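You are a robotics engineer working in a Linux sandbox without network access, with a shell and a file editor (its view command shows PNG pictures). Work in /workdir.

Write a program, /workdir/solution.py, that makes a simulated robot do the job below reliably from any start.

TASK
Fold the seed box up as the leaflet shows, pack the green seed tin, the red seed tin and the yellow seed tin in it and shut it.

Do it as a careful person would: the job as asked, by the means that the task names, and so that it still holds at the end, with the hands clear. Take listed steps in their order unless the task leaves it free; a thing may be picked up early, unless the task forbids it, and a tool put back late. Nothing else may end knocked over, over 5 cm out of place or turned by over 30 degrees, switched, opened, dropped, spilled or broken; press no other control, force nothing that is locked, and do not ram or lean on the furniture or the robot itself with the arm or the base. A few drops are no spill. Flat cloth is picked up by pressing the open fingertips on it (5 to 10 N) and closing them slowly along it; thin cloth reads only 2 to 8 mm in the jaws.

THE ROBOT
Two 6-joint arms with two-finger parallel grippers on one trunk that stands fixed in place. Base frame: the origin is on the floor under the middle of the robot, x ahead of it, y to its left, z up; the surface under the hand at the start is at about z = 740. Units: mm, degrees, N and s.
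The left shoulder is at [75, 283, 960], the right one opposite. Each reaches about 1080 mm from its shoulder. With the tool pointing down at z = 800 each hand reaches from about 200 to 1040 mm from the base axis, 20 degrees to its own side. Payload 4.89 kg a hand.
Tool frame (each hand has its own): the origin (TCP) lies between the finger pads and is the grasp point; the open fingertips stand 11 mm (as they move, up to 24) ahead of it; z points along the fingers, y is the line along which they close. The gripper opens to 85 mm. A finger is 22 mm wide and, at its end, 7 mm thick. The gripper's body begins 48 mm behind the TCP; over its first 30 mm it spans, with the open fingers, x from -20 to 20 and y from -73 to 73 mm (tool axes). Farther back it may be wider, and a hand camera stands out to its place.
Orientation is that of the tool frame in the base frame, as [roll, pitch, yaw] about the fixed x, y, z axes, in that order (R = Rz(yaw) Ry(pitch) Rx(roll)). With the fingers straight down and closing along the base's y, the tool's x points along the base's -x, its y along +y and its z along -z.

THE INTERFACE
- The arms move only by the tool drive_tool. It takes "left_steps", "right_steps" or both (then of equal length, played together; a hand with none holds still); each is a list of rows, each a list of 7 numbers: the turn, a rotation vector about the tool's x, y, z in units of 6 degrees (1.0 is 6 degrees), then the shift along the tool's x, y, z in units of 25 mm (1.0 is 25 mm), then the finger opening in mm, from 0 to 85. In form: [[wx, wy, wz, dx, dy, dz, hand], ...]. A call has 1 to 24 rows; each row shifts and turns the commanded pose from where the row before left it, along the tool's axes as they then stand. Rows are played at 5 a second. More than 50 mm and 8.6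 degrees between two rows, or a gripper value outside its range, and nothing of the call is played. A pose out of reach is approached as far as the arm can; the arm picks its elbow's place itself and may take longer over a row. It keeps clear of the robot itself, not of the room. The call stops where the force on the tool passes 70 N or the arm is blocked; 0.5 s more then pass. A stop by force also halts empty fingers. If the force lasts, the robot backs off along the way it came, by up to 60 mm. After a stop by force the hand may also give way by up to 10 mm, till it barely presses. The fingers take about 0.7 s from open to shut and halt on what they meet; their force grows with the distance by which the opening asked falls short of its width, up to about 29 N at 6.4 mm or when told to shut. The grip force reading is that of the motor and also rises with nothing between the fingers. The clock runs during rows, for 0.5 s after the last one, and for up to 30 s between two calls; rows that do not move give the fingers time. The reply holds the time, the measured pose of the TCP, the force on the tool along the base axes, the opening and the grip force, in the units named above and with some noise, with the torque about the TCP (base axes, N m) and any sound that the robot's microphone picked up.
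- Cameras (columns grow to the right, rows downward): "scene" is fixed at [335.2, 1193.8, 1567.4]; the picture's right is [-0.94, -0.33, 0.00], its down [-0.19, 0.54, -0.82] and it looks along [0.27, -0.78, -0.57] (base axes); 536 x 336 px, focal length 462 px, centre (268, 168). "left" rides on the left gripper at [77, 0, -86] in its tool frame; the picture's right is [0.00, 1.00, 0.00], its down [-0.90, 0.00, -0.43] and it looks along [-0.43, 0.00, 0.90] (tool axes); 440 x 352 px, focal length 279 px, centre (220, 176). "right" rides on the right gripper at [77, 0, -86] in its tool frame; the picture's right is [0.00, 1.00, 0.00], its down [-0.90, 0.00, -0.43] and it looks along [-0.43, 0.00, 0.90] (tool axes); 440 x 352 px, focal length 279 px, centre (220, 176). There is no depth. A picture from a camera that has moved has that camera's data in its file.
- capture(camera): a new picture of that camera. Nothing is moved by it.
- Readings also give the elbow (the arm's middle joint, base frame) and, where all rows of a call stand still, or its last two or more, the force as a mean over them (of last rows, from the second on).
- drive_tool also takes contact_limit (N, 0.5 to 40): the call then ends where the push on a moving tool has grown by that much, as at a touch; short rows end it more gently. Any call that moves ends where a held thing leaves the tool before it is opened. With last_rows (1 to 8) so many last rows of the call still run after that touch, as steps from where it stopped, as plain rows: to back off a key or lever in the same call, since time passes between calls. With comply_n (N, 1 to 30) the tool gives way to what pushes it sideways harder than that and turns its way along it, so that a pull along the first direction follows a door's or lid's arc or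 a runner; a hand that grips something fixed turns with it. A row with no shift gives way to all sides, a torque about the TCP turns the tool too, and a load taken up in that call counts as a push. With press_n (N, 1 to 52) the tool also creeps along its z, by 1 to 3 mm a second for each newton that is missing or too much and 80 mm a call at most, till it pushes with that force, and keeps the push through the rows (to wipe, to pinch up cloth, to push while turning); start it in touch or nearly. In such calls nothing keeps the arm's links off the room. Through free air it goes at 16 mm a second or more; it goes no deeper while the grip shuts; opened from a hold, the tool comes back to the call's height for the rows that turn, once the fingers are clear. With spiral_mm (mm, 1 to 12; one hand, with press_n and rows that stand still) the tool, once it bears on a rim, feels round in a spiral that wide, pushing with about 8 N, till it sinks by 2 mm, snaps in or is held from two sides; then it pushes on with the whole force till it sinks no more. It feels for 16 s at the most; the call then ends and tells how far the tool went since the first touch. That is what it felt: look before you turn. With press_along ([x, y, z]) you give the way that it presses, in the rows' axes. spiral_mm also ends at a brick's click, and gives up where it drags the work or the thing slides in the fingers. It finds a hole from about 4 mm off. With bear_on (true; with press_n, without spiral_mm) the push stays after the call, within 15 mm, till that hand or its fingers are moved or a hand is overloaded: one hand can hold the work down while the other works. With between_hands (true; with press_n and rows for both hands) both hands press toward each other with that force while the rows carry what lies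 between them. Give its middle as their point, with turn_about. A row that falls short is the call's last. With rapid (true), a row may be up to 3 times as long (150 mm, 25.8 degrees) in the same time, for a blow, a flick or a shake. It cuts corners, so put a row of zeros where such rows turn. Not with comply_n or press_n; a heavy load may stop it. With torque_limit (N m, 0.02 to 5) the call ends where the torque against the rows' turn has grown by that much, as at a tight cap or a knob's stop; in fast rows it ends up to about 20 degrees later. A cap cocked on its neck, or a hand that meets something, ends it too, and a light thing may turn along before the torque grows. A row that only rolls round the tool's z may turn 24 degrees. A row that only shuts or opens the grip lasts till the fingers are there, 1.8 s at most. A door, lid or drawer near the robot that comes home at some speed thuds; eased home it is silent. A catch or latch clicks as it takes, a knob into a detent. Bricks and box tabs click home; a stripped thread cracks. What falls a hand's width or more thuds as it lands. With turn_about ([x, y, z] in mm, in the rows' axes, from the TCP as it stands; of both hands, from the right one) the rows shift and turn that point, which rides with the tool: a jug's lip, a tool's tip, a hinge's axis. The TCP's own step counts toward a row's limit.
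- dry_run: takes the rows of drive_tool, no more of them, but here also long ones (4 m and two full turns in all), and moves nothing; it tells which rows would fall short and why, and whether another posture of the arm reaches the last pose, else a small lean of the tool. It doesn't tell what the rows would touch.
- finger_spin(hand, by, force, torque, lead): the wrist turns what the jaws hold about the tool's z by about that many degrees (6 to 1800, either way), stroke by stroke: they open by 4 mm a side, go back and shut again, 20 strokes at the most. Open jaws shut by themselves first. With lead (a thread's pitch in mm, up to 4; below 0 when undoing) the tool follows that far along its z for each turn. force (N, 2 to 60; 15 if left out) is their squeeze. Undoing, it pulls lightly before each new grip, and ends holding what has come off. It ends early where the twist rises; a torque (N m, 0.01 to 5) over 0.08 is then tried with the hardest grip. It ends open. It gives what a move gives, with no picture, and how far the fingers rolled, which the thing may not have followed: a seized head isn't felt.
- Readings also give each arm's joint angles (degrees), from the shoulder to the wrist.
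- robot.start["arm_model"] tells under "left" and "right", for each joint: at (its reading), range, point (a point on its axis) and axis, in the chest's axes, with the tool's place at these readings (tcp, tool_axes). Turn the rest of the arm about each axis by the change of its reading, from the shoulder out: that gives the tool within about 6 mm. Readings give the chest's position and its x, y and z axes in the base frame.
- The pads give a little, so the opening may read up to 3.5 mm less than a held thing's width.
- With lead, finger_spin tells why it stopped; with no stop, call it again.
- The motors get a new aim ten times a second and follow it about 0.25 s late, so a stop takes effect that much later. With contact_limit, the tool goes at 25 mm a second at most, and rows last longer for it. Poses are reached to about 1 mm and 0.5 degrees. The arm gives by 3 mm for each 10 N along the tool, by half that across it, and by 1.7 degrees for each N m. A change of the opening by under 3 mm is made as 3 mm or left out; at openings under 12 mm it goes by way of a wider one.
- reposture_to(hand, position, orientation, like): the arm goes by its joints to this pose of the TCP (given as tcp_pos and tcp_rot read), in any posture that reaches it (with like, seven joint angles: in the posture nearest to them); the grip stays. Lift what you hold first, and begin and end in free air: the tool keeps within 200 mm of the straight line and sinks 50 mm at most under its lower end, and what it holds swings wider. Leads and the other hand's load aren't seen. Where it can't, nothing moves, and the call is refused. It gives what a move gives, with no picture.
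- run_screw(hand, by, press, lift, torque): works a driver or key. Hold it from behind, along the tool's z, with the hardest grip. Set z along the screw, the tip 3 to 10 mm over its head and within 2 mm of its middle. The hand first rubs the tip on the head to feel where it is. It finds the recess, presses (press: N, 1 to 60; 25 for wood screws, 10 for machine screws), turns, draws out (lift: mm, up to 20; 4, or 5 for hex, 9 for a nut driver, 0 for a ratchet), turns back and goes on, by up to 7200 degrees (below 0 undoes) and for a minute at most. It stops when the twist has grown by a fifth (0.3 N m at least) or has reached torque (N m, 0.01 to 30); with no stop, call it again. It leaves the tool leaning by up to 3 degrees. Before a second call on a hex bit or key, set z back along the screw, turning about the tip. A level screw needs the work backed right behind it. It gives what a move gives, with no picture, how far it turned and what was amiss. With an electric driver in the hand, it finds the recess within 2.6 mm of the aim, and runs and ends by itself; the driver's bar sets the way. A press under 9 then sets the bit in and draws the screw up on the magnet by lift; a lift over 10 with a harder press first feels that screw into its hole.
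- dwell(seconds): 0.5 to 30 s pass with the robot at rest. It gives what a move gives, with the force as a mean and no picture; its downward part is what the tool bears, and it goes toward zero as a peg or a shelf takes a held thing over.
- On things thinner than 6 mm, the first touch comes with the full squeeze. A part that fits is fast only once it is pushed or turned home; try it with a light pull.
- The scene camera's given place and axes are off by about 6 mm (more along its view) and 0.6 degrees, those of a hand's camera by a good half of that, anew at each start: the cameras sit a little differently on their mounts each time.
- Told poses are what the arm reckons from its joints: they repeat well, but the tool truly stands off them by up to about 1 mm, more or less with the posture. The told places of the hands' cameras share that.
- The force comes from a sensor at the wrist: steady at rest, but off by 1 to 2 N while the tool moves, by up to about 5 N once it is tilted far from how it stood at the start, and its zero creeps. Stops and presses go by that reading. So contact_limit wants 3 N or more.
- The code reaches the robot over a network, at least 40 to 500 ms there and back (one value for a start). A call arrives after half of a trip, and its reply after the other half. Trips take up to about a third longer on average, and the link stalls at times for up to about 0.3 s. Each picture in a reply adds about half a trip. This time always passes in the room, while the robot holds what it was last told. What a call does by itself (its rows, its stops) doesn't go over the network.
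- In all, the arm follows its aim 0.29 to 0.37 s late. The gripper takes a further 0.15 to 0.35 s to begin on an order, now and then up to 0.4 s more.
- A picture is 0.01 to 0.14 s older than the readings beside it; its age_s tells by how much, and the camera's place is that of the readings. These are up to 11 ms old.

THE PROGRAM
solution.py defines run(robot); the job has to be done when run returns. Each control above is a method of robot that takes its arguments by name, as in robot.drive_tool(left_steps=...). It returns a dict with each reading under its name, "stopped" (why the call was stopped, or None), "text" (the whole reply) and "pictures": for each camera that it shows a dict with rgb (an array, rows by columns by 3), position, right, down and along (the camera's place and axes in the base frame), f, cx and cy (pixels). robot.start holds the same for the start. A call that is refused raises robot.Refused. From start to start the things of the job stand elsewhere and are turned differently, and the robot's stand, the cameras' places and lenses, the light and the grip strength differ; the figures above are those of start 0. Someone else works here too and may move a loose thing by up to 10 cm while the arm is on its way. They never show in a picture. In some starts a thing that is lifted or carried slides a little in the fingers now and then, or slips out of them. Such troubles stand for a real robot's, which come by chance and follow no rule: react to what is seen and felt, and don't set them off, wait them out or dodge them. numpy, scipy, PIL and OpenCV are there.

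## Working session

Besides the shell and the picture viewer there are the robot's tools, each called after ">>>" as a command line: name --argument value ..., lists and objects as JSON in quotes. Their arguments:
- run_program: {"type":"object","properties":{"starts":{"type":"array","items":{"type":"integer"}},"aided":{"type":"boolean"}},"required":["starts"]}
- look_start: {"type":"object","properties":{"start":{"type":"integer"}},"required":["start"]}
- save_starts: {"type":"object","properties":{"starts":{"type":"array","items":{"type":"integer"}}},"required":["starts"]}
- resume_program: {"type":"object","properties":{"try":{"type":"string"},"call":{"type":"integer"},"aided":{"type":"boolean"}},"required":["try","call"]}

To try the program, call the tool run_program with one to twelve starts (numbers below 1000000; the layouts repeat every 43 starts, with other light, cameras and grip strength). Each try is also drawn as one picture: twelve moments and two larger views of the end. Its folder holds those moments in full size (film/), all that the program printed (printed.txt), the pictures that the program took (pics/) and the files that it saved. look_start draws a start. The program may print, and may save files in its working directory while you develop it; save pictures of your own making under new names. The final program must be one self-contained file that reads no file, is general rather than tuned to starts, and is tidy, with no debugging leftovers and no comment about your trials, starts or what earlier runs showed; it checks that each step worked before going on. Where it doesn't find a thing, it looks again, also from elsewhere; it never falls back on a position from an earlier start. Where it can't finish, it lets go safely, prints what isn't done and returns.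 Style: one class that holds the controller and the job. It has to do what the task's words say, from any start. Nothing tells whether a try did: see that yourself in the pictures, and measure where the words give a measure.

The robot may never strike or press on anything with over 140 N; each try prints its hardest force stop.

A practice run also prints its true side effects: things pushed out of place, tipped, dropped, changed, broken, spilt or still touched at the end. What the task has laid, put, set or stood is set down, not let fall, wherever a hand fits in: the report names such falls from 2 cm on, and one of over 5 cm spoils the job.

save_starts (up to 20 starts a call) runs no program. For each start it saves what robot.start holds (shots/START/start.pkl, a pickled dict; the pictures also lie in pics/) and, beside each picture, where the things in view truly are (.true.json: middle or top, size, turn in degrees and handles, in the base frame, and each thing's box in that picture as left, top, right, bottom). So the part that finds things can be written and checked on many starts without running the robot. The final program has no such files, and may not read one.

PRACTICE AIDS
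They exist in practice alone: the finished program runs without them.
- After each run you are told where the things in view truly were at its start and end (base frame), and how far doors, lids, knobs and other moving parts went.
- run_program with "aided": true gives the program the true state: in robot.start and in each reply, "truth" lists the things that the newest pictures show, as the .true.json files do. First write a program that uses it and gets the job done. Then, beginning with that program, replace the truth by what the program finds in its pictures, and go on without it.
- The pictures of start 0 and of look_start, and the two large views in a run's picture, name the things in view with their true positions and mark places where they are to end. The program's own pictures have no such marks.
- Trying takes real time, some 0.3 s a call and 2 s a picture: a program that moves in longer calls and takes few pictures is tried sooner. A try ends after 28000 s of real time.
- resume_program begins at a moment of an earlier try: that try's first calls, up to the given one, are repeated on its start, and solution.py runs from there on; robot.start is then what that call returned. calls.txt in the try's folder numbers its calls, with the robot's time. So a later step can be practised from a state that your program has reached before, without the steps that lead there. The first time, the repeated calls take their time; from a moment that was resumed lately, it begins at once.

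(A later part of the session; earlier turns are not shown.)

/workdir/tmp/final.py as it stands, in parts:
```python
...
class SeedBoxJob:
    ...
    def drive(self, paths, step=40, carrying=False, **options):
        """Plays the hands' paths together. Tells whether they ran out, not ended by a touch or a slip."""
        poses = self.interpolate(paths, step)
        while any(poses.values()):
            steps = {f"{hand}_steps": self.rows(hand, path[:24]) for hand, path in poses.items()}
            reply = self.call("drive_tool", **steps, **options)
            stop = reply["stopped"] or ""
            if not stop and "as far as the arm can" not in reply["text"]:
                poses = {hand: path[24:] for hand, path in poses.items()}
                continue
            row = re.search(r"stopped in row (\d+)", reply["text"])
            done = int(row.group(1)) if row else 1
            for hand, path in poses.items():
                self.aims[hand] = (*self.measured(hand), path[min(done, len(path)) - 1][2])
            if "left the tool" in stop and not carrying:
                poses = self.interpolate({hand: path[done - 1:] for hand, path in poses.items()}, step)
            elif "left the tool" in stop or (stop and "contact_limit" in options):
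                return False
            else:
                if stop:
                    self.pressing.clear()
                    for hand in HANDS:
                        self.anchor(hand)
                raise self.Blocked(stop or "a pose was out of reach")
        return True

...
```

View /workdir/tmp/m.png

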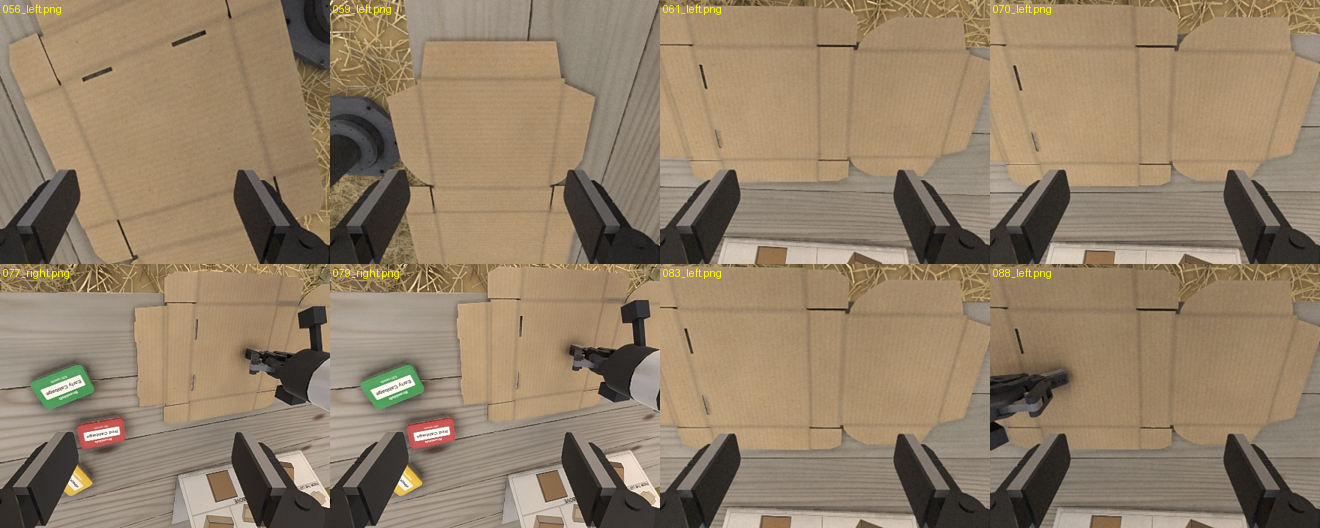

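```bash
cd /workdir && sed -n 97,130p runs/070_start138/calls.txt | tr '\n' ';' | sed 's/drive_tool//g'; echo; sed -n 82,103p runs/070_start145/calls.txt | tr '\n' ';'| sed 's/drive_tool//g'; ls runs/070_start138/pics/*.png | xargs -n1 basename | tr '\n' ' '; python3 - <<'EOF'
import glob
from PIL import Image, ImageDraw
p=sorted(glob.glob('/workdir/runs/070_start138/pics/*.png'))
p=[f for f in p if 100<=int(f.split('/')[-1][:3])<=160][:6]
W=Image.new('RGB',(440*3,352*2))
for i,f in enumerate(p):
    m=Image.open(f).convert('RGB'); ImageDraw.Draw(m).text((3,3),f.split('/')[-1],fill=(255,255,0))
    W.paste(m,((i%3)*440,(i//3)*352))
W.save('/workdir/tmp/m.png')
EOF
sed -n 80,140p tools/hook.py
```

```text
97 194.4 s capture;98 197.2 s ;99 200.0 s ;100 203.4 s ;101 205.0 s ;102 206.3 s ;103 209.0 s ;104 210.2 s ;105 213.0 s ;106 214.6 s ;107 217.4 s ;108 219.5 s ;109 219.6 s capture;110 223.2 s ;111 226.1 s ;112 231.8 s ;113 233.6 s ;114 237.9 s ;115 241.3 s ;116 245.9 s ;117 247.7 s ;118 251.4 s ;119 251.6 s capture;120 254.6 s ;121 257.4 s ;122 263.0 s ;123 264.9 s ;124 269.1 s ;125 272.6 s ;126 277.0 s ;127 278.9 s ;128 282.5 s ;129 282.9 s capture;130 285.5 s ;
82 156.2 s capture;83 158.9 s ;84 161.7 s ;85 167.3 s ;86 169.1 s ;87 173.2 s ;88 176.6 s ;89 181.0 s ;90 182.8 s ;91 186.3 s ;92 186.4 s capture;93 189.2 s ;94 191.9 s ;95 197.5 s ;96 199.3 s ;97 203.5 s ;98 206.8 s ;99 211.2 s ;100 213.0 s ;101 216.6 s ;102 216.7 s capture;103 219.2 s ;000_left.png 000_right.png 000_scene.png 002_left.png 003_right.png 006_right.png 015_right.png 022_right.png 024_right.png 027_right.png 030_left.png 033_left.png 041_right.png 043_right.png 046_right.png 048_right.png 056_left.png 059_left.png 061_left.png 070_left.png 077_right.png 079_right.png 083_left.png 088_left.png 106_left.png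 123_left.png 137_left.png 149_left.png 161_left.png 168_right.png 175_right.png 182_right.png 201_right.png 212_right.png 223_left.png 230_left.png 237_left.png 243_left.png 257_left.png 271_left.png 283_left.png 289_left.png 299_left.png 303_right.png 306_right.png 316_right.png 319_right.png 329_right.png 331_right.png 338_right.png 340_right.png 350_right.png 377_right.png         def repeat(s, what, action, *a, **k):
            def wrapper(*a):
                s.mark(action.__name__ + ''.join('_' + str(x) for x in a))
                try: ok = action(*a)
                except Job.Blocked as e: print(f"{s.n} blocked {action.__name__}{a} {str(e)[:60]}"); raise
                log(f'   == {action.__name__}{a} -> {ok}')
                if not ok and action.__name__ != 'pack_next': print(f"{s.n} retry {action.__name__}{a}")
                return ok
            return Job.repeat(s, what, wrapper, *a, **k)
        def mark(s, name):
            pickle.dump(dict(s.state(), mark=name), open(f's{s.n:03d}_{name}.pkl', 'wb'))
            log(f'## {s.n} {name} real {time.time() - t0:.0f}s')
    job = Dev(robot); job.take(robot.start)
    resumed = None
    if robot.start['clock'] > 0:
        best = []
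        for p in glob.glob('/workdir/runs/*/s[0-9]*.pkl'):
            st = pickle.load(open(p, 'rb'))
            if abs(st['now']['clock'] - robot.start['clock']) < 1.5 and all(np.allclose(st['now'][h + '_tcp_pos'], robot.start[h + '_tcp_pos'], atol=1.5) for h in ('left', 'right')):
                best.append((p.split('/')[-2], -os.path.getmtime(p), p, st))
        _, _, p, st = sorted(best, key=lambda x: (-int(x[0][:3]), -x[1]))[0]
        resumed = st.pop('mark'); job.__dict__.update(st); job.take(robot.start); print('resumed', p)
    names = [s for s in G.get('DEV_STEPS', ('survey', 'set_out', 'fold_sides', 'fold_ears', 'fold_front', 'fold_lid_flaps', 'fold_back_wall', 'pack', 'shut'))]
    if script:
        exec(open(script).read(), dict(G, job=job, log=log, f=f))
        return
    for name in names:
        def step(name=name, real=getattr(job, name)):
            if name in job.done: return
            job.mark(name)
            try: real()
            except Job.Failed: raise
            except Exception: print(traceback.format_exc()[-400:]); raise
            job.done = job.done + [name]
            print(f"{name} ok: call {job.n}, {job.now['clock']:.0f}s, real {time.time() - t0:.0f}s")
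            if name == stop: raise SystemExit
        setattr(job, name, step)
    try: job.run()
    except SystemExit: pass
    except Exception: print(traceback.format_exc()[-1200:])
    if job.truth: print(' '.join(f"{AB(n)}={x['now']:.0f}" for n, x in sorted(job.truth.items()) if 'now' in x))
```

View /workdir/tmp/m.png

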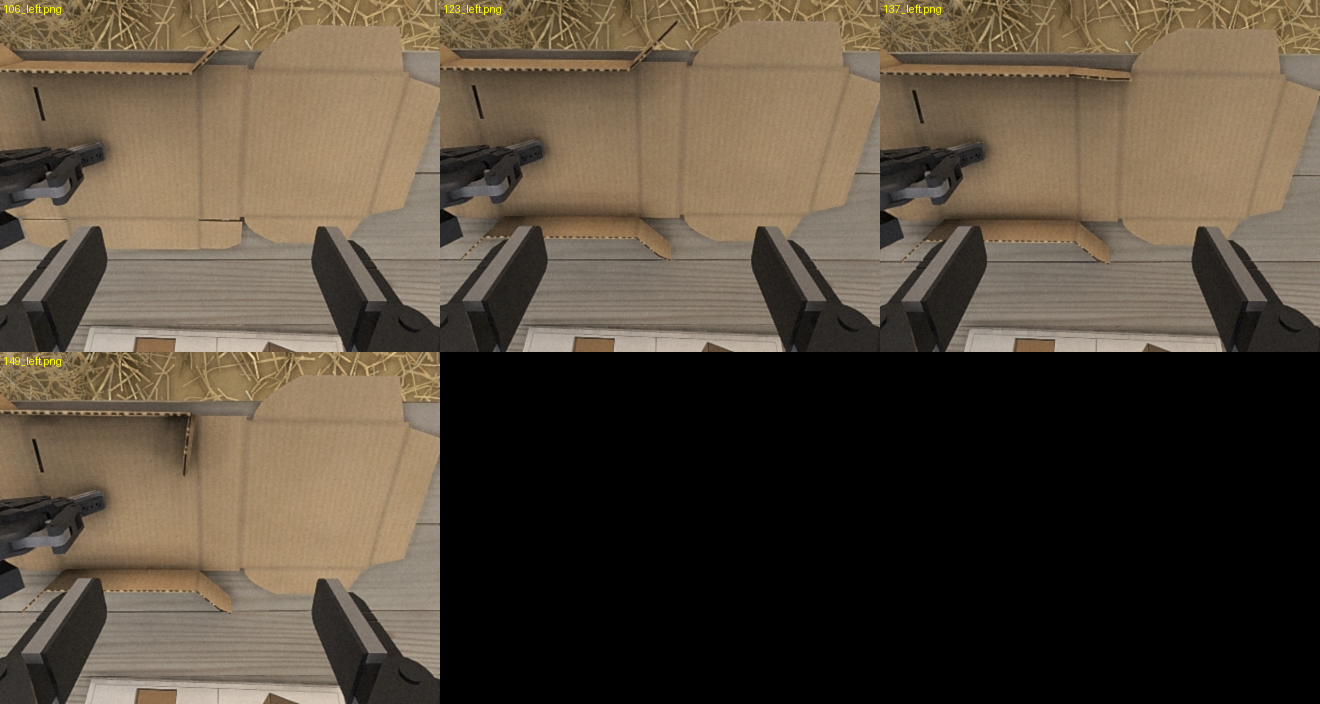

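```bash
cd /workdir && cat > solution.py <<'EOF'
def run(robot):
    print("\n".join(l[:260] for l in robot.start["text"].split("\n") if not l.startswith("chest") and "joint" not in l and "elbow" not in l))
    t = robot.start.get("truth")
    for x in (t["things"] if isinstance(t, dict) else t or []):
        if "now" in x: print(x["name"], x["now"])
EOF
```

```text
(no output)
```

>>> resume_program --try "070_start138" --call 100 --aided true

```text
start 138: the program ran to its end; ended at 203 s after 0 calls; force stops 1, the hardest at 70 N; side effects: seedbox is still touched; seedbox left back ear is still touched; picture: runs/071_start138/film.png
truly, at the start (base frame, mm): seed box middle [815.0, 207.0, 741.0], turned 4.0 degrees; seed tin middle [741.0, -161.0, 749.0], turned -73.0 degrees; seed box inside top [815.0, 209.0, 743.0], turned 4.0 degrees; seed tin middle [911.0, -59.0, 749.0], turned -89.0 degrees; seed tin middle [936.0, -186.0, 749.0], turned 22.0 degrees; seed box left side middle [693.0, 198.0, 741.0], turned to 0.0 degrees (shut 90.0, open 0.0); seed box left back ear middle [685.0, 315.0, 741.0], turned to 0.0 degrees (shut 90.0, open 0.0); seed box left front ear middle [702.0, 81.0, 741.0], turned to -0.0 degrees (shut 90.0, open 0.0); seed box left lid wing middle [687.0, 431.0, 741.0], turned to 0.0 degrees (shut 90.0, open 0.0); seed box inner wall middle [828.0, 33.0, 741.0], turned to -0.0 degrees (shut 90.0, open 0.0); seed box back wall middle [807.0, 324.0, 741.0], turned to -0.0 degrees (shut 90.0, open 0.0); seed box wall top middle [826.0, 61.0, 741.0], turned to -0.0 degrees (shut 90.0, open 0.0); seed box front wall middle [824.0, 90.0, 741.0], turned to -0.0 degrees (shut 90.0, open 0.0)
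truly, at the end (base frame, mm): seed box middle [708.0, 150.0, 741.0], turned 0.0 degrees; seed tin middle [741.0, -161.0, 749.0], turned -73.0 degrees; seed box inside top [708.0, 152.0, 743.0], turned 0.0 degrees; seed tin middle [843.0, -113.0, 749.0], turned -89.0 degrees; seed tin middle [936.0, -186.0, 749.0], turned 22.0 degrees; seed box left back ear middle [628.0, 264.0, 766.0], turned to 27.9 degrees (shut 90.0, open 0.0); seed box front wall middle [707.0, 33.0, 742.0], turned to 0.5 degrees (shut 90.0, open 0.0); seed box back wall middle [709.0, 267.0, 742.0], turned to 0.0 degrees (shut 90.0, open 0.0); seed box left side middle [613.0, 151.0, 767.0], turned to 93.3 degrees (shut 90.0, open 0.0); seed box right side middle [803.0, 149.0, 767.0], turned to 95.0 degrees (shut 90.0, open 0.0); seed box left lid wing middle [598.0, 383.0, 742.0], turned to 0.0 degrees (shut 90.0, open 0.0); seed box wall top middle [707.0, 4.0, 742.0], turned to -0.0 degrees (shut 90.0, open 0.0); seed box lid middle [710.0, 379.0, 742.0], turned to -0.0 degrees (shut 90.0, open 0.0); seed box left front ear middle [593.0, 41.0, 768.0], turned to -42.0 degrees (shut 90.0, open 0.0); seed box right front ear middle [822.0, 39.0, 769.0], turned to -43.1 degrees (shut 90.0, open 0.0); seed box inner wall middle [707.0, -25.0, 742.0], turned to 0.0 degrees (shut 90.0, open 0.0)
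truly, parts that move: seed box left side turns from 90 (shut) to 0 (open) degrees: 0 at the start, -0.3 to 160.3 on the way, 93.3 at the end; seed box left back ear turns from 90 (shut) to 0 (open) degrees: 0 at the start, -76 to 28 on the way, 27.9 at the end; seed box left front ear turns from 90 (shut) to 0 (open) degrees: -0 at the start, -76.5 to 0.1 on the way, -42 at the end; seed box left lid wing turns from 90 (shut) to 0 (open) degrees: 0 at the start, 0 to 0 on the way, 0 at the end; seed box inner wall turns from 90 (shut) to 0 (open) degrees: -0 at the start, -0 to -0 on the way, 0 at the end; seed box back wall turns from 90 (shut) to 0 (open) degrees: -0 at the start, -0 to 0.2 on the way, 0 at the end; seed box wall top turns from 90 (shut) to 0 (open) degrees: -0 at the start, -0 to -0 on the way, -0 at the end; seed box front wall turns from 90 (shut) to 0 (open) degrees: -0 at the start, -0 to 0.5 on the way, 0.5 at the end
clock: 203.4
left_tcp_pos: [621.7, 288.2, 784.0]
left_tcp_rot: [-159.9, -0.5, 179.4]
left_contact_force: [-0.1, -0.2, 0.3]
left_moment: [0.03, 0.04, -0.03]
left_grip_width: 0.0
left_grip_force: 17.8
right_tcp_pos: [706.9, 112.9, 765.7]
right_tcp_rot: [148.0, 0.5, 179.7]
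right_contact_force: [-2.6, -0.6, 5.6]
right_moment: [0.27, -0.03, -0.07]
right_grip_width: 8.0
right_grip_force: 0.0
stops so far: 1, the hardest at 70 N
stopped in row 14 (right hand): the force on the tool passed its limit at 70 N (the readings are from after the stop); the commanded pose is now the measured one
seed box left back ear 28.0
seed box front wall 0.5
seed box back wall 0.0
seed box left side 93.3
seed box right side 95.0
seed box left lid wing 0.0
seed box wall top -0.0
seed box lid -0.0
seed box left front ear -42.0
seed box right front ear -43.1
seed box inner wall 0.0
```

```bash
cd /workdir && cp bak/solution_070.py solution.py && cmp solution.py tmp/final.py
```

```text
(no output)
```

```bash
cd /workdir && cmp solution.py bak/solution_070.py && echo restored
```

```text
restored
```

>>> run_program --starts '[148,160,161,162,163,165,166,167,169,170,171,211]'

```text
start 148: the program ran to its end; ended at 643 s after 301 calls; force stops 0; side effects: none; picture: runs/072_start148/film.png
truly, at the start (base frame, mm): seed box middle [713.0, 176.0, 741.0], turned -4.0 degrees; seed tin middle [684.0, -119.0, 749.0], turned 108.0 degrees; seed box inside top [713.0, 177.0, 743.0], turned -4.0 degrees; seed tin middle [836.0, -110.0, 749.0], turned -120.0 degrees; seed tin middle [789.0, -223.0, 749.0], turned 34.0 degrees; seed box back wall middle [721.0, 293.0, 741.0], turned to -0.0 degrees (shut 90.0, open 0.0); seed box left back ear middle [599.0, 300.0, 741.0], turned to 0.0 degrees (shut 90.0, open 0.0); seed box lid middle [728.0, 404.0, 741.0], turned to 0.0 degrees (shut 90.0, open 0.0); seed box left lid wing middle [616.0, 415.0, 741.0], turned to 0.0 degrees (shut 90.0, open 0.0); seed box right back ear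 middle [842.0, 284.0, 741.0], turned to 0.0 degrees (shut 90.0, open 0.0); seed box left side middle [591.0, 183.0, 741.0], turned to 0.0 degrees (shut 90.0, open 0.0); seed box right lid wing middle [840.0, 401.0, 741.0], turned to 0.0 degrees (shut 90.0, open 0.0); seed box right side middle [835.0, 168.0, 741.0], turned to 0.0 degrees (shut 90.0, open 0.0); seed box lid flap middle [735.0, 512.0, 741.0], turned to 0.0 degrees (shut 90.0, open 0.0); seed box front wall middle [706.0, 59.0, 741.0], turned to -0.0 degrees (shut 90.0, open 0.0); seed box left front ear middle [584.0, 66.0, 741.0], turned to -0.0 degrees (shut 90.0, open 0.0)
truly, at the end (base frame, mm): seed box middle [658.0, 194.0, 741.0], turned -2.0 degrees; seed box inside top [658.0, 196.0, 743.0], turned -2.0 degrees; seed box wall top middle [655.0, 106.0, 793.0], turned to 89.6 degrees (shut 90.0, open 0.0); seed box lid flap middle [655.0, 114.0, 771.0], turned to 87.0 degrees (shut 90.0, open 0.0); seed box lid middle [659.0, 202.0, 792.0], turned to 92.7 degrees (shut 90.0, open 0.0); seed box inner wall middle [655.0, 110.0, 767.0], turned to 89.6 degrees (shut 90.0, open 0.0); seed box front wall middle [655.0, 103.0, 767.0], turned to 89.4 degrees (shut 90.0, open 0.0); seed box left lid wing middle [566.0, 202.0, 772.0], turned to 89.5 degrees (shut 90.0, open 0.0); seed box left side middle [562.0, 198.0, 767.0], turned to 90.1 degrees (shut 90.0, open 0.0); seed box right lid wing middle [750.0, 194.0, 772.0], turned to 92.4 degrees (shut 90.0, open 0.0); seed box right side middle [755.0, 190.0, 767.0], turned to 90.1 degrees (shut 90.0, open 0.0); seed box left back ear middle [594.0, 286.0, 767.0], turned to 89.5 degrees (shut 90.0, open 0.0); seed box back wall middle [662.0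, 287.0, 767.0], turned to 87.5 degrees (shut 90.0, open 0.0); seed box right back ear middle [730.0, 280.0, 767.0], turned to 89.5 degrees (shut 90.0, open 0.0)
truly, parts that move: seed box back wall turns from 90 (shut) to 0 (open) degrees: -0 at the start, -0 to 90.8 on the way, 87.5 at the end; seed box left back ear turns from 90 (shut) to 0 (open) degrees: 0 at the start, -76.7 to 172.1 on the way, 89.5 at the end; seed box lid turns from 90 (shut) to 0 (open) degrees: 0 at the start, -5.1 to 92.7 on the way, 92.7 at the end; seed box left lid wing turns from 90 (shut) to 0 (open) degrees: 0 at the start, -0.6 to 168.6 on the way, 89.5 at the end; seed box right back ear turns from 90 (shut) to 0 (open) degrees: 0 at the start, -78 to 172 on the way, 89.5 at the end; seed box left side turns from 90 (shut) to 0 (open) degrees: 0 at the start, -0.3 to 160.4 on the way, 90.1 at the end; seed box right lid wing turns from 90 (shut) to 0 (open) degrees: 0 at the start, 0 to 169.3 on the way, 92.4 at the end; seed box right side turns from 90 (shut) to 0 (open) degrees: 0 at the start, 0 to 160.8 on the way, 90.1 at the end
The box is folded, packed and shut.

start 160: the program ran to its end; ended at 785 s after 374 calls; force stops 0; side effects: none; picture: runs/072_start160/film.png
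truly, at the start (base frame, mm): seed box middle [663.0, 94.0, 741.0], turned -14.0 degrees; seed tin middle [799.0, -342.0, 749.0], turned 13.0 degrees; seed box inside top [663.0, 96.0, 743.0], turned -14.0 degrees; seed tin middle [618.0, -178.0, 749.0], turned -18.0 degrees; seed tin middle [812.0, -190.0, 749.0], turned -163.0 degrees; seed box left side middle [544.0, 124.0, 741.0], turned to 0.0 degrees (shut 90.0, open 0.0); seed box left back ear middle [572.0, 237.0, 741.0], turned to 0.0 degrees (shut 90.0, open 0.0); seed box back wall middle [691.0, 208.0, 741.0], turned to -0.0 degrees (shut 90.0, open 0.0); seed box left front ear middle [516.0, 9.0, 741.0], turned to -0.0 degrees (shut 90.0, open 0.0); seed box front wall middle [635.0, -19.0, 741.0], turned to -0.0 degrees (shut 90.0, open 0.0); seed box left lid wing middle [609.0, 347.0, 741.0], turned to 0.0 degrees (shut 90.0, open 0.0); seed box lid middle [717.0, 317.0, 741.0], turned to 0.0 degrees (shut 90.0, open 0.0); seed box right side middle [781.0, 65.0, 741.0], turned to 0.0 degrees (shut 90.0, open 0.0); seed box wall top middle [628.0, -48.0, 741.0], turned to -0.0 degrees (shut 90.0, open 0.0); seed box right back ear middle [809.0, 179.0, 741.0], turned to 0.0 degrees (shut 90.0, open 0.0); seed box inner wall middle [621.0, -75.0, 741.0], turned to -0.0 degrees (shut 90.0, open 0.0)
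truly, at the end (base frame, mm): seed box middle [610.0, 232.0, 741.0], turned 0.0 degrees; seed box inside top [610.0, 233.0, 743.0], turned 0.0 degrees; seed box wall top middle [610.0, 143.0, 793.0], turned to 89.1 degrees (shut 90.0, open 0.0); seed box lid flap middle [610.0, 152.0, 770.0], turned to 86.9 degrees (shut 90.0, open 0.0); seed box lid middle [610.0, 239.0, 792.0], turned to 92.8 degrees (shut 90.0, open 0.0); seed box inner wall middle [610.0, 147.0, 768.0], turned to 90.1 degrees (shut 90.0, open 0.0); seed box front wall middle [610.0, 140.0, 767.0], turned to 89.4 degrees (shut 90.0, open 0.0); seed box left lid wing middle [518.0, 236.0, 772.0], turned to 90.2 degrees (shut 90.0, open 0.0); seed box left side middle [514.0, 232.0, 767.0], turned to 90.1 degrees (shut 90.0, open 0.0); seed box right lid wing middle [701.0, 235.0, 772.0], turned to 93.8 degrees (shut 90.0, open 0.0); seed box right side middle [707.0, 231.0, 767.0], turned to 90.3 degrees (shut 90.0, open 0.0); seed box left back ear middle [543.0, 321.0, 767.0], turned to 89.6 degrees (shut 90.0, open 0.0); seed box back wall middle [611.0, 324.0, 767.0], turned to 87.6 degrees (shut 90.0, open 0.0); seed box right back ear middle [679.0, 320.0, 767.0], turned to 89.5 degrees (shut 90.0, open 0.0)
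truly, parts that move: seed box left side turns from 90 (shut) to 0 (open) degrees: 0 at the start, -0.2 to 160.3 on the way, 90.1 at the end; seed box left back ear turns from 90 (shut) to 0 (open) degrees: 0 at the start, -76.6 to 172 on the way, 89.6 at the end; seed box back wall turns from 90 (shut) to 0 (open) degrees: -0 at the start, -0 to 90.8 on the way, 87.6 at the end; seed box left front ear turns from 90 (shut) to 0 (open) degrees: -0 at the start, -76.6 to 162.2 on the way, 89.6 at the end; seed box front wall turns from 90 (shut) to 0 (open) degrees: -0 at the start, -0 to 90.6 on the way, 89.4 at the end; seed box left lid wing turns from 90 (shut) to 0 (open) degrees: 0 at the start, -0.1 to 168.2 on the way, 90.2 at the end; seed box lid turns from 90 (shut) to 0 (open) degrees: 0 at the start, -2.4 to 92.8 on the way, 92.8 at the end; seed box right side turns from 90 (shut) to 0 (open) degrees: 0 at the start, 0 to 160.8 on the way, 90.3 at the end
The box is folded, packed and shut.

start 161: the program ran to its end; ended at 635 s after 307 calls; force stops 0; side effects: none; picture: runs/072_start161/film.png
truly, at the start (base frame, mm): seed box middle [691.0, 76.0, 741.0], turned -4.0 degrees; seed tin middle [747.0, -198.0, 749.0], turned -174.0 degrees; seed box inside top [691.0, 78.0, 743.0], turned -4.0 degrees; seed tin middle [696.0, -294.0, 749.0], turned 133.0 degrees; seed tin middle [883.0, -262.0, 749.0], turned -147.0 degrees; seed box left back ear middle [577.0, 201.0, 741.0], turned to 0.0 degrees (shut 90.0, open 0.0); seed box left side middle [569.0, 85.0, 741.0], turned to 0.0 degrees (shut 90.0, open 0.0); seed box back wall middle [699.0, 193.0, 741.0], turned to -0.0 degrees (shut 90.0, open 0.0); seed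 box left lid wing middle [596.0, 316.0, 741.0], turned to 0.0 degrees (shut 90.0, open 0.0); seed box left front ear middle [560.0, -32.0, 741.0], turned to -0.0 degrees (shut 90.0, open 0.0); seed box lid middle [707.0, 305.0, 741.0], turned to 0.0 degrees (shut 90.0, open 0.0); seed box front wall middle [682.0, -41.0, 741.0], turned to -0.0 degrees (shut 90.0, open 0.0); seed box wall top middle [680.0, -70.0, 741.0], turned to -0.0 degrees (shut 90.0, open 0.0); seed box right back ear middle [821.0, 184.0, 741.0], turned to 0.0 degrees (shut 90.0, open 0.0); seed box right side middle [812.0, 67.0, 741.0], turned to 0.0 degrees (shut 90.0, open 0.0); seed box inner wall middle [678.0, -98.0, 741.0], turned to -0.0 degrees (shut 90.0, open 0.0)
truly, at the end (base frame, mm): seed box middle [660.0, 190.0, 741.0], turned -1.0 degrees; seed box wall top middle [658.0, 102.0, 793.0], turned to 88.1 degrees (shut 90.0, open 0.0); seed box lid flap middle [658.0, 110.0, 770.0], turned to 87.0 degrees (shut 90.0, open 0.0); seed box lid middle [660.0, 197.0, 792.0], turned to 92.7 degrees (shut 90.0, open 0.0); seed box inner wall middle [658.0, 105.0, 768.0], turned to 91.1 degrees (shut 90.0, open 0.0); seed box front wall middle [657.0, 98.0, 767.0], turned to 89.4 degrees (shut 90.0, open 0.0); seed box left lid wing middle [568.0, 196.0, 772.0], turned to 89.8 degrees (shut 90.0, open 0.0); seed box left side middle [563.0, 192.0, 767.0], turned to 90.3 degrees (shut 90.0, open 0.0); seed box right lid wing middle [751.0, 192.0, 772.0], turned to 92.5 degrees (shut 90.0, open 0.0); seed box right side middle [756.0, 188.0, 767.0], turned to 90.3 degrees (shut 90.0, open 0.0); seed box left back ear middle [594.0, 280.0, 767.0], turned to 89.5 degrees (shut 90.0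, open 0.0); seed box back wall middle [662.0, 283.0, 767.0], turned to 87.5 degrees (shut 90.0, open 0.0); seed box right back ear middle [729.0, 277.0, 767.0], turned to 89.5 degrees (shut 90.0, open 0.0)
truly, parts that move: seed box left back ear turns from 90 (shut) to 0 (open) degrees: 0 at the start, -75.6 to 172 on the way, 89.5 at the end; seed box left side turns from 90 (shut) to 0 (open) degrees: 0 at the start, -0.1 to 160.2 on the way, 90.3 at the end; seed box back wall turns from 90 (shut) to 0 (open) degrees: -0 at the start, -0 to 90.8 on the way, 87.5 at the end; seed box left lid wing turns from 90 (shut) to 0 (open) degrees: 0 at the start, 0 to 166.8 on the way, 89.8 at the end; seed box left front ear turns from 90 (shut) to 0 (open) degrees: -0 at the start, -76.2 to 162 on the way, 89.6 at the end; seed box lid turns from 90 (shut) to 0 (open) degrees: 0 at the start, -2.2 to 92.7 on the way, 92.7 at the end; seed box front wall turns from 90 (shut) to 0 (open) degrees: -0 at the start, -0 to 90.5 on the way, 89.4 at the end; seed box wall top turns from 90 (shut) to 0 (open) degrees: -0 at the start, -0.1 to 98.1 on the way, 88.1 at the end
The box is folded, packed and shut.

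start 162: the program ran to its end; ended at 632 s after 301 calls; force stops 0; side effects: none; picture: runs/072_start162/film.png
truly, at the start (base frame, mm): seed box middle [691.0, 153.0, 741.0], turned 15.0 degrees; seed tin middle [606.0, -102.0, 749.0], turned 105.0 degrees; seed box inside top [691.0, 154.0, 743.0], turned 15.0 degrees; seed tin middle [724.0, -278.0, 749.0], turned 119.0 degrees; seed tin middle [757.0, -116.0, 749.0], turned -57.0 degrees; seed box back wall middle [661.0, 266.0, 741.0], turned to -0.0 degrees (shut 90.0, open 0.0); seed box right back ear middle [779.0, 297.0, 741.0], turned to 0.0 degrees (shut 90.0, open 0.0); seed box lid middle [632.0, 374.0, 741.0], turned to 0.0 degrees (shut 90.0, open 0.0); seed box right lid wing middle [739.0, 406.0, 741.0], turned to 0.0 degrees (shut 90.0, open 0.0); seed box right side middle [809.0, 184.0, 741.0], turned to 0.0 degrees (shut 90.0, open 0.0); seed box left back ear middle [543.0, 234.0, 741.0], turned to 0.0 degrees (shut 90.0, open 0.0); seed box left lid wing middle [523.0, 349.0, 741.0], turned to 0.0 degrees (shut 90.0, open 0.0); seed box left side middle [573.0, 121.0, 741.0], turned to 0.0 degrees (shut 90.0, open 0.0); seed box lid flap middle [604.0, 478.0, 741.0], turned to 0.0 degrees (shut 90.0, open 0.0); seed box front wall middle [721.0, 39.0, 741.0], turned to -0.0 degrees (shut 90.0, open 0.0); seed box right front ear middle [839.0, 71.0, 741.0], turned to -0.0 degrees (shut 90.0, open 0.0)
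truly, at the end (base frame, mm): seed box middle [610.0, 232.0, 741.0], turned 0.0 degrees; seed box inside top [610.0, 234.0, 743.0], turned 0.0 degrees; seed box wall top middle [609.0, 143.0, 793.0], turned to 87.4 degrees (shut 90.0, open 0.0); seed box lid flap middle [609.0, 152.0, 771.0], turned to 87.0 degrees (shut 90.0, open 0.0); seed box lid middle [610.0, 239.0, 792.0], turned to 92.7 degrees (shut 90.0, open 0.0); seed box inner wall middle [609.0, 147.0, 768.0], turned to 91.8 degrees (shut 90.0, open 0.0); seed box front wall middle [609.0, 140.0, 767.0], turned to 89.4 degrees (shut 90.0, open 0.0); seed box left lid wing middle [518.0, 236.0, 772.0], turned to 89.7 degrees (shut 90.0, open 0.0); seed box left side middle [514.0, 233.0, 767.0], turned to 90.2 degrees (shut 90.0, open 0.0); seed box right lid wing middle [701.0, 235.0, 772.0], turned to 91.7 degrees (shut 90.0, open 0.0); seed box right side middle [706.0, 231.0, 767.0], turned to 90.2 degrees (shut 90.0, open 0.0); seed box left back ear middle [543.0, 321.0, 767.0], turned to 89.5 degrees (shut 90.0, open 0.0); seed box back wall middle [611.0, 325.0, 767.0], turned to 87.5 degrees (shut 90.0, open 0.0); seed box right back ear middle [678.0, 320.0, 767.0], turned to 89.5 degrees (shut 90.0, open 0.0)
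truly, parts that move: seed box back wall turns from 90 (shut) to 0 (open) degrees: -0 at the start, -0 to 90.8 on the way, 87.5 at the end; seed box right back ear turns from 90 (shut) to 0 (open) degrees: 0 at the start, -77.4 to 172 on the way, 89.5 at the end; seed box lid turns from 90 (shut) to 0 (open) degrees: 0 at the start, -5.1 to 92.7 on the way, 92.7 at the end; seed box right lid wing turns from 90 (shut) to 0 (open) degrees: 0 at the start, 0 to 168.5 on the way, 91.7 at the end; seed box right side turns from 90 (shut) to 0 (open) degrees: 0 at the start, 0 to 160.6 on the way, 90.2 at the end; seed box left back ear turns from 90 (shut) to 0 (open) degrees: 0 at the start, -76 to 172.1 on the way, 89.5 at the end; seed box left lid wing turns from 90 (shut) to 0 (open) degrees: 0 at the start, -0.5 to 165.5 on the way, 89.7 at the end; seed box left side turns from 90 (shut) to 0 (open) degrees: 0 at the start, -0.2 to 160.2 on the way, 90.2 at the end
The box is folded, packed and shut.

start 163: the program ran to its end; ended at 715 s after 327 calls; force stops 0; side effects: none; picture: runs/072_start163/film.png
truly, at the start (base frame, mm): seed box middle [723.0, 243.0, 741.0], turned -11.0 degrees; seed tin middle [643.0, -100.0, 749.0], turned 85.0 degrees; seed box inside top [724.0, 244.0, 743.0], turned -11.0 degrees; seed tin middle [812.0, -127.0, 749.0], turned -73.0 degrees; seed tin middle [951.0, -143.0, 749.0], turned -11.0 degrees; seed box left side middle [603.0, 266.0, 741.0], turned to 0.0 degrees (shut 90.0, open 0.0); seed box left back ear middle [625.0, 380.0, 741.0], turned to 0.0 degrees (shut 90.0, open 0.0); seed box back wall middle [745.0, 358.0, 741.0], turned to -0.0 degrees (shut 90.0, open 0.0); seed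 box left front ear middle [581.0, 150.0, 741.0], turned to -0.0 degrees (shut 90.0, open 0.0); seed box front wall middle [701.0, 128.0, 741.0], turned to -0.0 degrees (shut 90.0, open 0.0); seed box wall top middle [696.0, 99.0, 741.0], turned to -0.0 degrees (shut 90.0, open 0.0); seed box inner wall middle [690.0, 71.0, 741.0], turned to -0.0 degrees (shut 90.0, open 0.0); seed box right side middle [843.0, 220.0, 741.0], turned to 0.0 degrees (shut 90.0, open 0.0); seed box left lid wing middle [657.0, 492.0, 741.0], turned to 0.0 degrees (shut 90.0, open 0.0); seed box right back ear middle [865.0, 335.0, 741.0], turned to 0.0 degrees (shut 90.0, open 0.0); seed box lid middle [766.0, 468.0, 741.0], turned to 0.0 degrees (shut 90.0, open 0.0)
truly, at the end (base frame, mm): seed box middle [660.0, 189.0, 741.0], turned -1.0 degrees; seed box inside top [660.0, 191.0, 743.0], turned -1.0 degrees; seed box wall top middle [658.0, 101.0, 793.0], turned to 88.0 degrees (shut 90.0, open 0.0); seed box lid flap middle [659.0, 109.0, 771.0], turned to 87.1 degrees (shut 90.0, open 0.0); seed box lid middle [661.0, 197.0, 792.0], turned to 92.6 degrees (shut 90.0, open 0.0); seed box inner wall middle [658.0, 105.0, 768.0], turned to 91.2 degrees (shut 90.0, open 0.0); seed box front wall middle [658.0, 98.0, 767.0], turned to 89.4 degrees (shut 90.0, open 0.0); seed box left lid wing middle [569.0, 195.0, 772.0], turned to 90.1 degrees (shut 90.0, open 0.0); seed box left side middle [564.0, 192.0, 767.0], turned to 90.6 degrees (shut 90.0, open 0.0); seed box right lid wing middle [751.0, 191.0, 772.0], turned to 93.5 degrees (shut 90.0, open 0.0); seed box right side middle [757.0, 187.0, 767.0], turned to 90.6 degrees (shut 90.0, open 0.0); seed box left back ear middle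 [595.0, 279.0, 767.0], turned to 89.6 degrees (shut 90.0, open 0.0); seed box back wall middle [662.0, 282.0, 767.0], turned to 87.5 degrees (shut 90.0, open 0.0); seed box right back ear middle [730.0, 276.0, 767.0], turned to 89.5 degrees (shut 90.0, open 0.0)
truly, parts that move: seed box left side turns from 90 (shut) to 0 (open) degrees: 0 at the start, -0.1 to 160.3 on the way, 90.6 at the end; seed box left back ear turns from 90 (shut) to 0 (open) degrees: 0 at the start, -75.7 to 172 on the way, 89.6 at the end; seed box back wall turns from 90 (shut) to 0 (open) degrees: -0 at the start, -0 to 90.8 on the way, 87.5 at the end; seed box left front ear turns from 90 (shut) to 0 (open) degrees: -0 at the start, -76.4 to 161.9 on the way, 89.6 at the end; seed box front wall turns from 90 (shut) to 0 (open) degrees: -0 at the start, -0 to 90.6 on the way, 89.4 at the end; seed box wall top turns from 90 (shut) to 0 (open) degrees: -0 at the start, -0 to 98.7 on the way, 88 at the end; seed box inner wall turns from 90 (shut) to 0 (open) degrees: -0 at the start, -1.6 to 109.3 on the way, 91.2 at the end; seed box right side turns from 90 (shut) to 0 (open) degrees: 0 at the start, 0 to 160.7 on the way, 90.6 at the end
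The box is folded, packed and shut.

start 165: the program ran to its end; ended at 173 s after 85 calls; force stops 0; side effects: none; picture: runs/072_start165/film.png
truly, at the start (base frame, mm): seed box middle [762.0, 209.0, 741.0], turned -9.0 degrees; seed tin middle [779.0, -67.0, 749.0], turned -16.0 degrees; seed box inside top [762.0, 210.0, 743.0], turned -9.0 degrees; seed tin middle [688.0, -217.0, 749.0], turned -150.0 degrees; seed tin middle [627.0, -109.0, 749.0], turned 73.0 degrees; seed box left back ear middle [659.0, 342.0, 741.0], turned to 0.0 degrees (shut 90.0, open 0.0); seed box left side middle [641.0, 227.0, 741.0], turned to 0.0 degrees (shut 90.0, open 0.0); seed box back wall middle [779.0, 325.0, 741.0], turned to -0.0 degrees (shut 90.0, open 0.0); seed box left lid wing middle [686.0, 455.0, 741.0], turned to 0.0 degrees (shut 90.0, open 0.0); seed box left front ear middle [624.0, 111.0, 741.0], turned to -0.0 degrees (shut 90.0, open 0.0); seed box lid middle [796.0, 435.0, 741.0], turned to 0.0 degrees (shut 90.0, open 0.0); seed box front wall middle [745.0, 93.0, 741.0], turned to -0.0 degrees (shut 90.0, open 0.0); seed box wall top middle [740.0, 64.0, 741.0], turned to -0.0 degrees (shut 90.0, open 0.0); seed box right back ear middle [900.0, 306.0, 741.0], turned to 0.0 degrees (shut 90.0, open 0.0); seed box right side middle [883.0, 191.0, 741.0], turned to 0.0 degrees (shut 90.0, open 0.0); seed box inner wall middle [736.0, 36.0, 741.0], turned to -0.0 degrees (shut 90.0, open 0.0)
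truly, at the end (base frame, mm): seed box middle [660.0, 228.0, 741.0], turned -2.0 degrees; seed tin middle [779.0, -67.0, 749.0], turned -16.0 degrees; seed box inside top [660.0, 230.0, 743.0], turned -2.0 degrees; seed tin middle [688.0, -217.0, 749.0], turned -150.0 degrees; seed tin middle [627.0, -109.0, 749.0], turned 73.0 degrees; seed box back wall middle [664.0, 345.0, 742.0], turned to 0.0 degrees (shut 90.0, open 0.0); seed box left back ear middle [542.0, 349.0, 742.0], turned to 0.2 degrees (shut 90.0, open 0.0); seed box left side middle [538.0, 232.0, 742.0], turned to 0.3 degrees (shut 90.0, open 0.0); seed box lid middle [668.0, 457.0, 742.0], turned to -0.0 degrees (shut 90.0, open 0.0); seed box left lid wing middle [556.0, 464.0, 742.0], turned to 0.1 degrees (shut 90.0, open 0.0); seed box right back ear middle [786.0, 340.0, 742.0], turned to 0.2 degrees (shut 90.0, open 0.0); seed box right side middle [782.0, 224.0, 742.0], turned to 0.3 degrees (shut 90.0, open 0.0); seed box right lid wing middle [780.0, 457.0, 742.0], turned to 0.1 degrees (shut 90.0, open 0.0); seed box inner wall middle [654.0, 53.0, 742.0], turned to 0.0 degrees (shut 90.0, open 0.0); seed box front wall middle [656.0, 111.0, 742.0], turned to 0.0 degrees (shut 90.0, open 0.0); seed box wall top middle [655.0, 82.0, 742.0], turned to -0.0 degrees (shut 90.0, open 0.0)
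truly, parts that move: seed box left back ear turns from 90 (shut) to 0 (open) degrees: 0 at the start, 0 to 0.2 on the way, 0.2 at the end; seed box left side turns from 90 (shut) to 0 (open) degrees: 0 at the start, 0 to 0.3 on the way, 0.3 at the end; seed box back wall turns from 90 (shut) to 0 (open) degrees: -0 at the start, -0 to 0.1 on the way, 0 at the end; seed box left lid wing turns from 90 (shut) to 0 (open) degrees: 0 at the start, 0 to 0.1 on the way, 0.1 at the end; seed box left front ear turns from 90 (shut) to 0 (open) degrees: -0 at the start, -0 to -0 on the way, -0 at the end; seed box lid turns from 90 (shut) to 0 (open) degrees: 0 at the start, 0 to 0 on the way, -0 at the end; seed box front wall turns from 90 (shut) to 0 (open) degrees: -0 at the start, -0 to 0.1 on the way, 0 at the end; seed box wall top turns from 90 (shut) to 0 (open) degrees: -0 at the start, -0 to -0 on the way, -0 at the end
Stopped: the box could not be brought within reach of both hands. Not done: setting the blank out, folding the sides, folding the ears, folding the front wall, raising the back wall, folding the lid's wings and flap, packing the tins, shutting the lid.

start 166: the program ran to its end; ended at 670 s after 311 calls; force stops 0; side effects: none; picture: runs/072_start166/film.png
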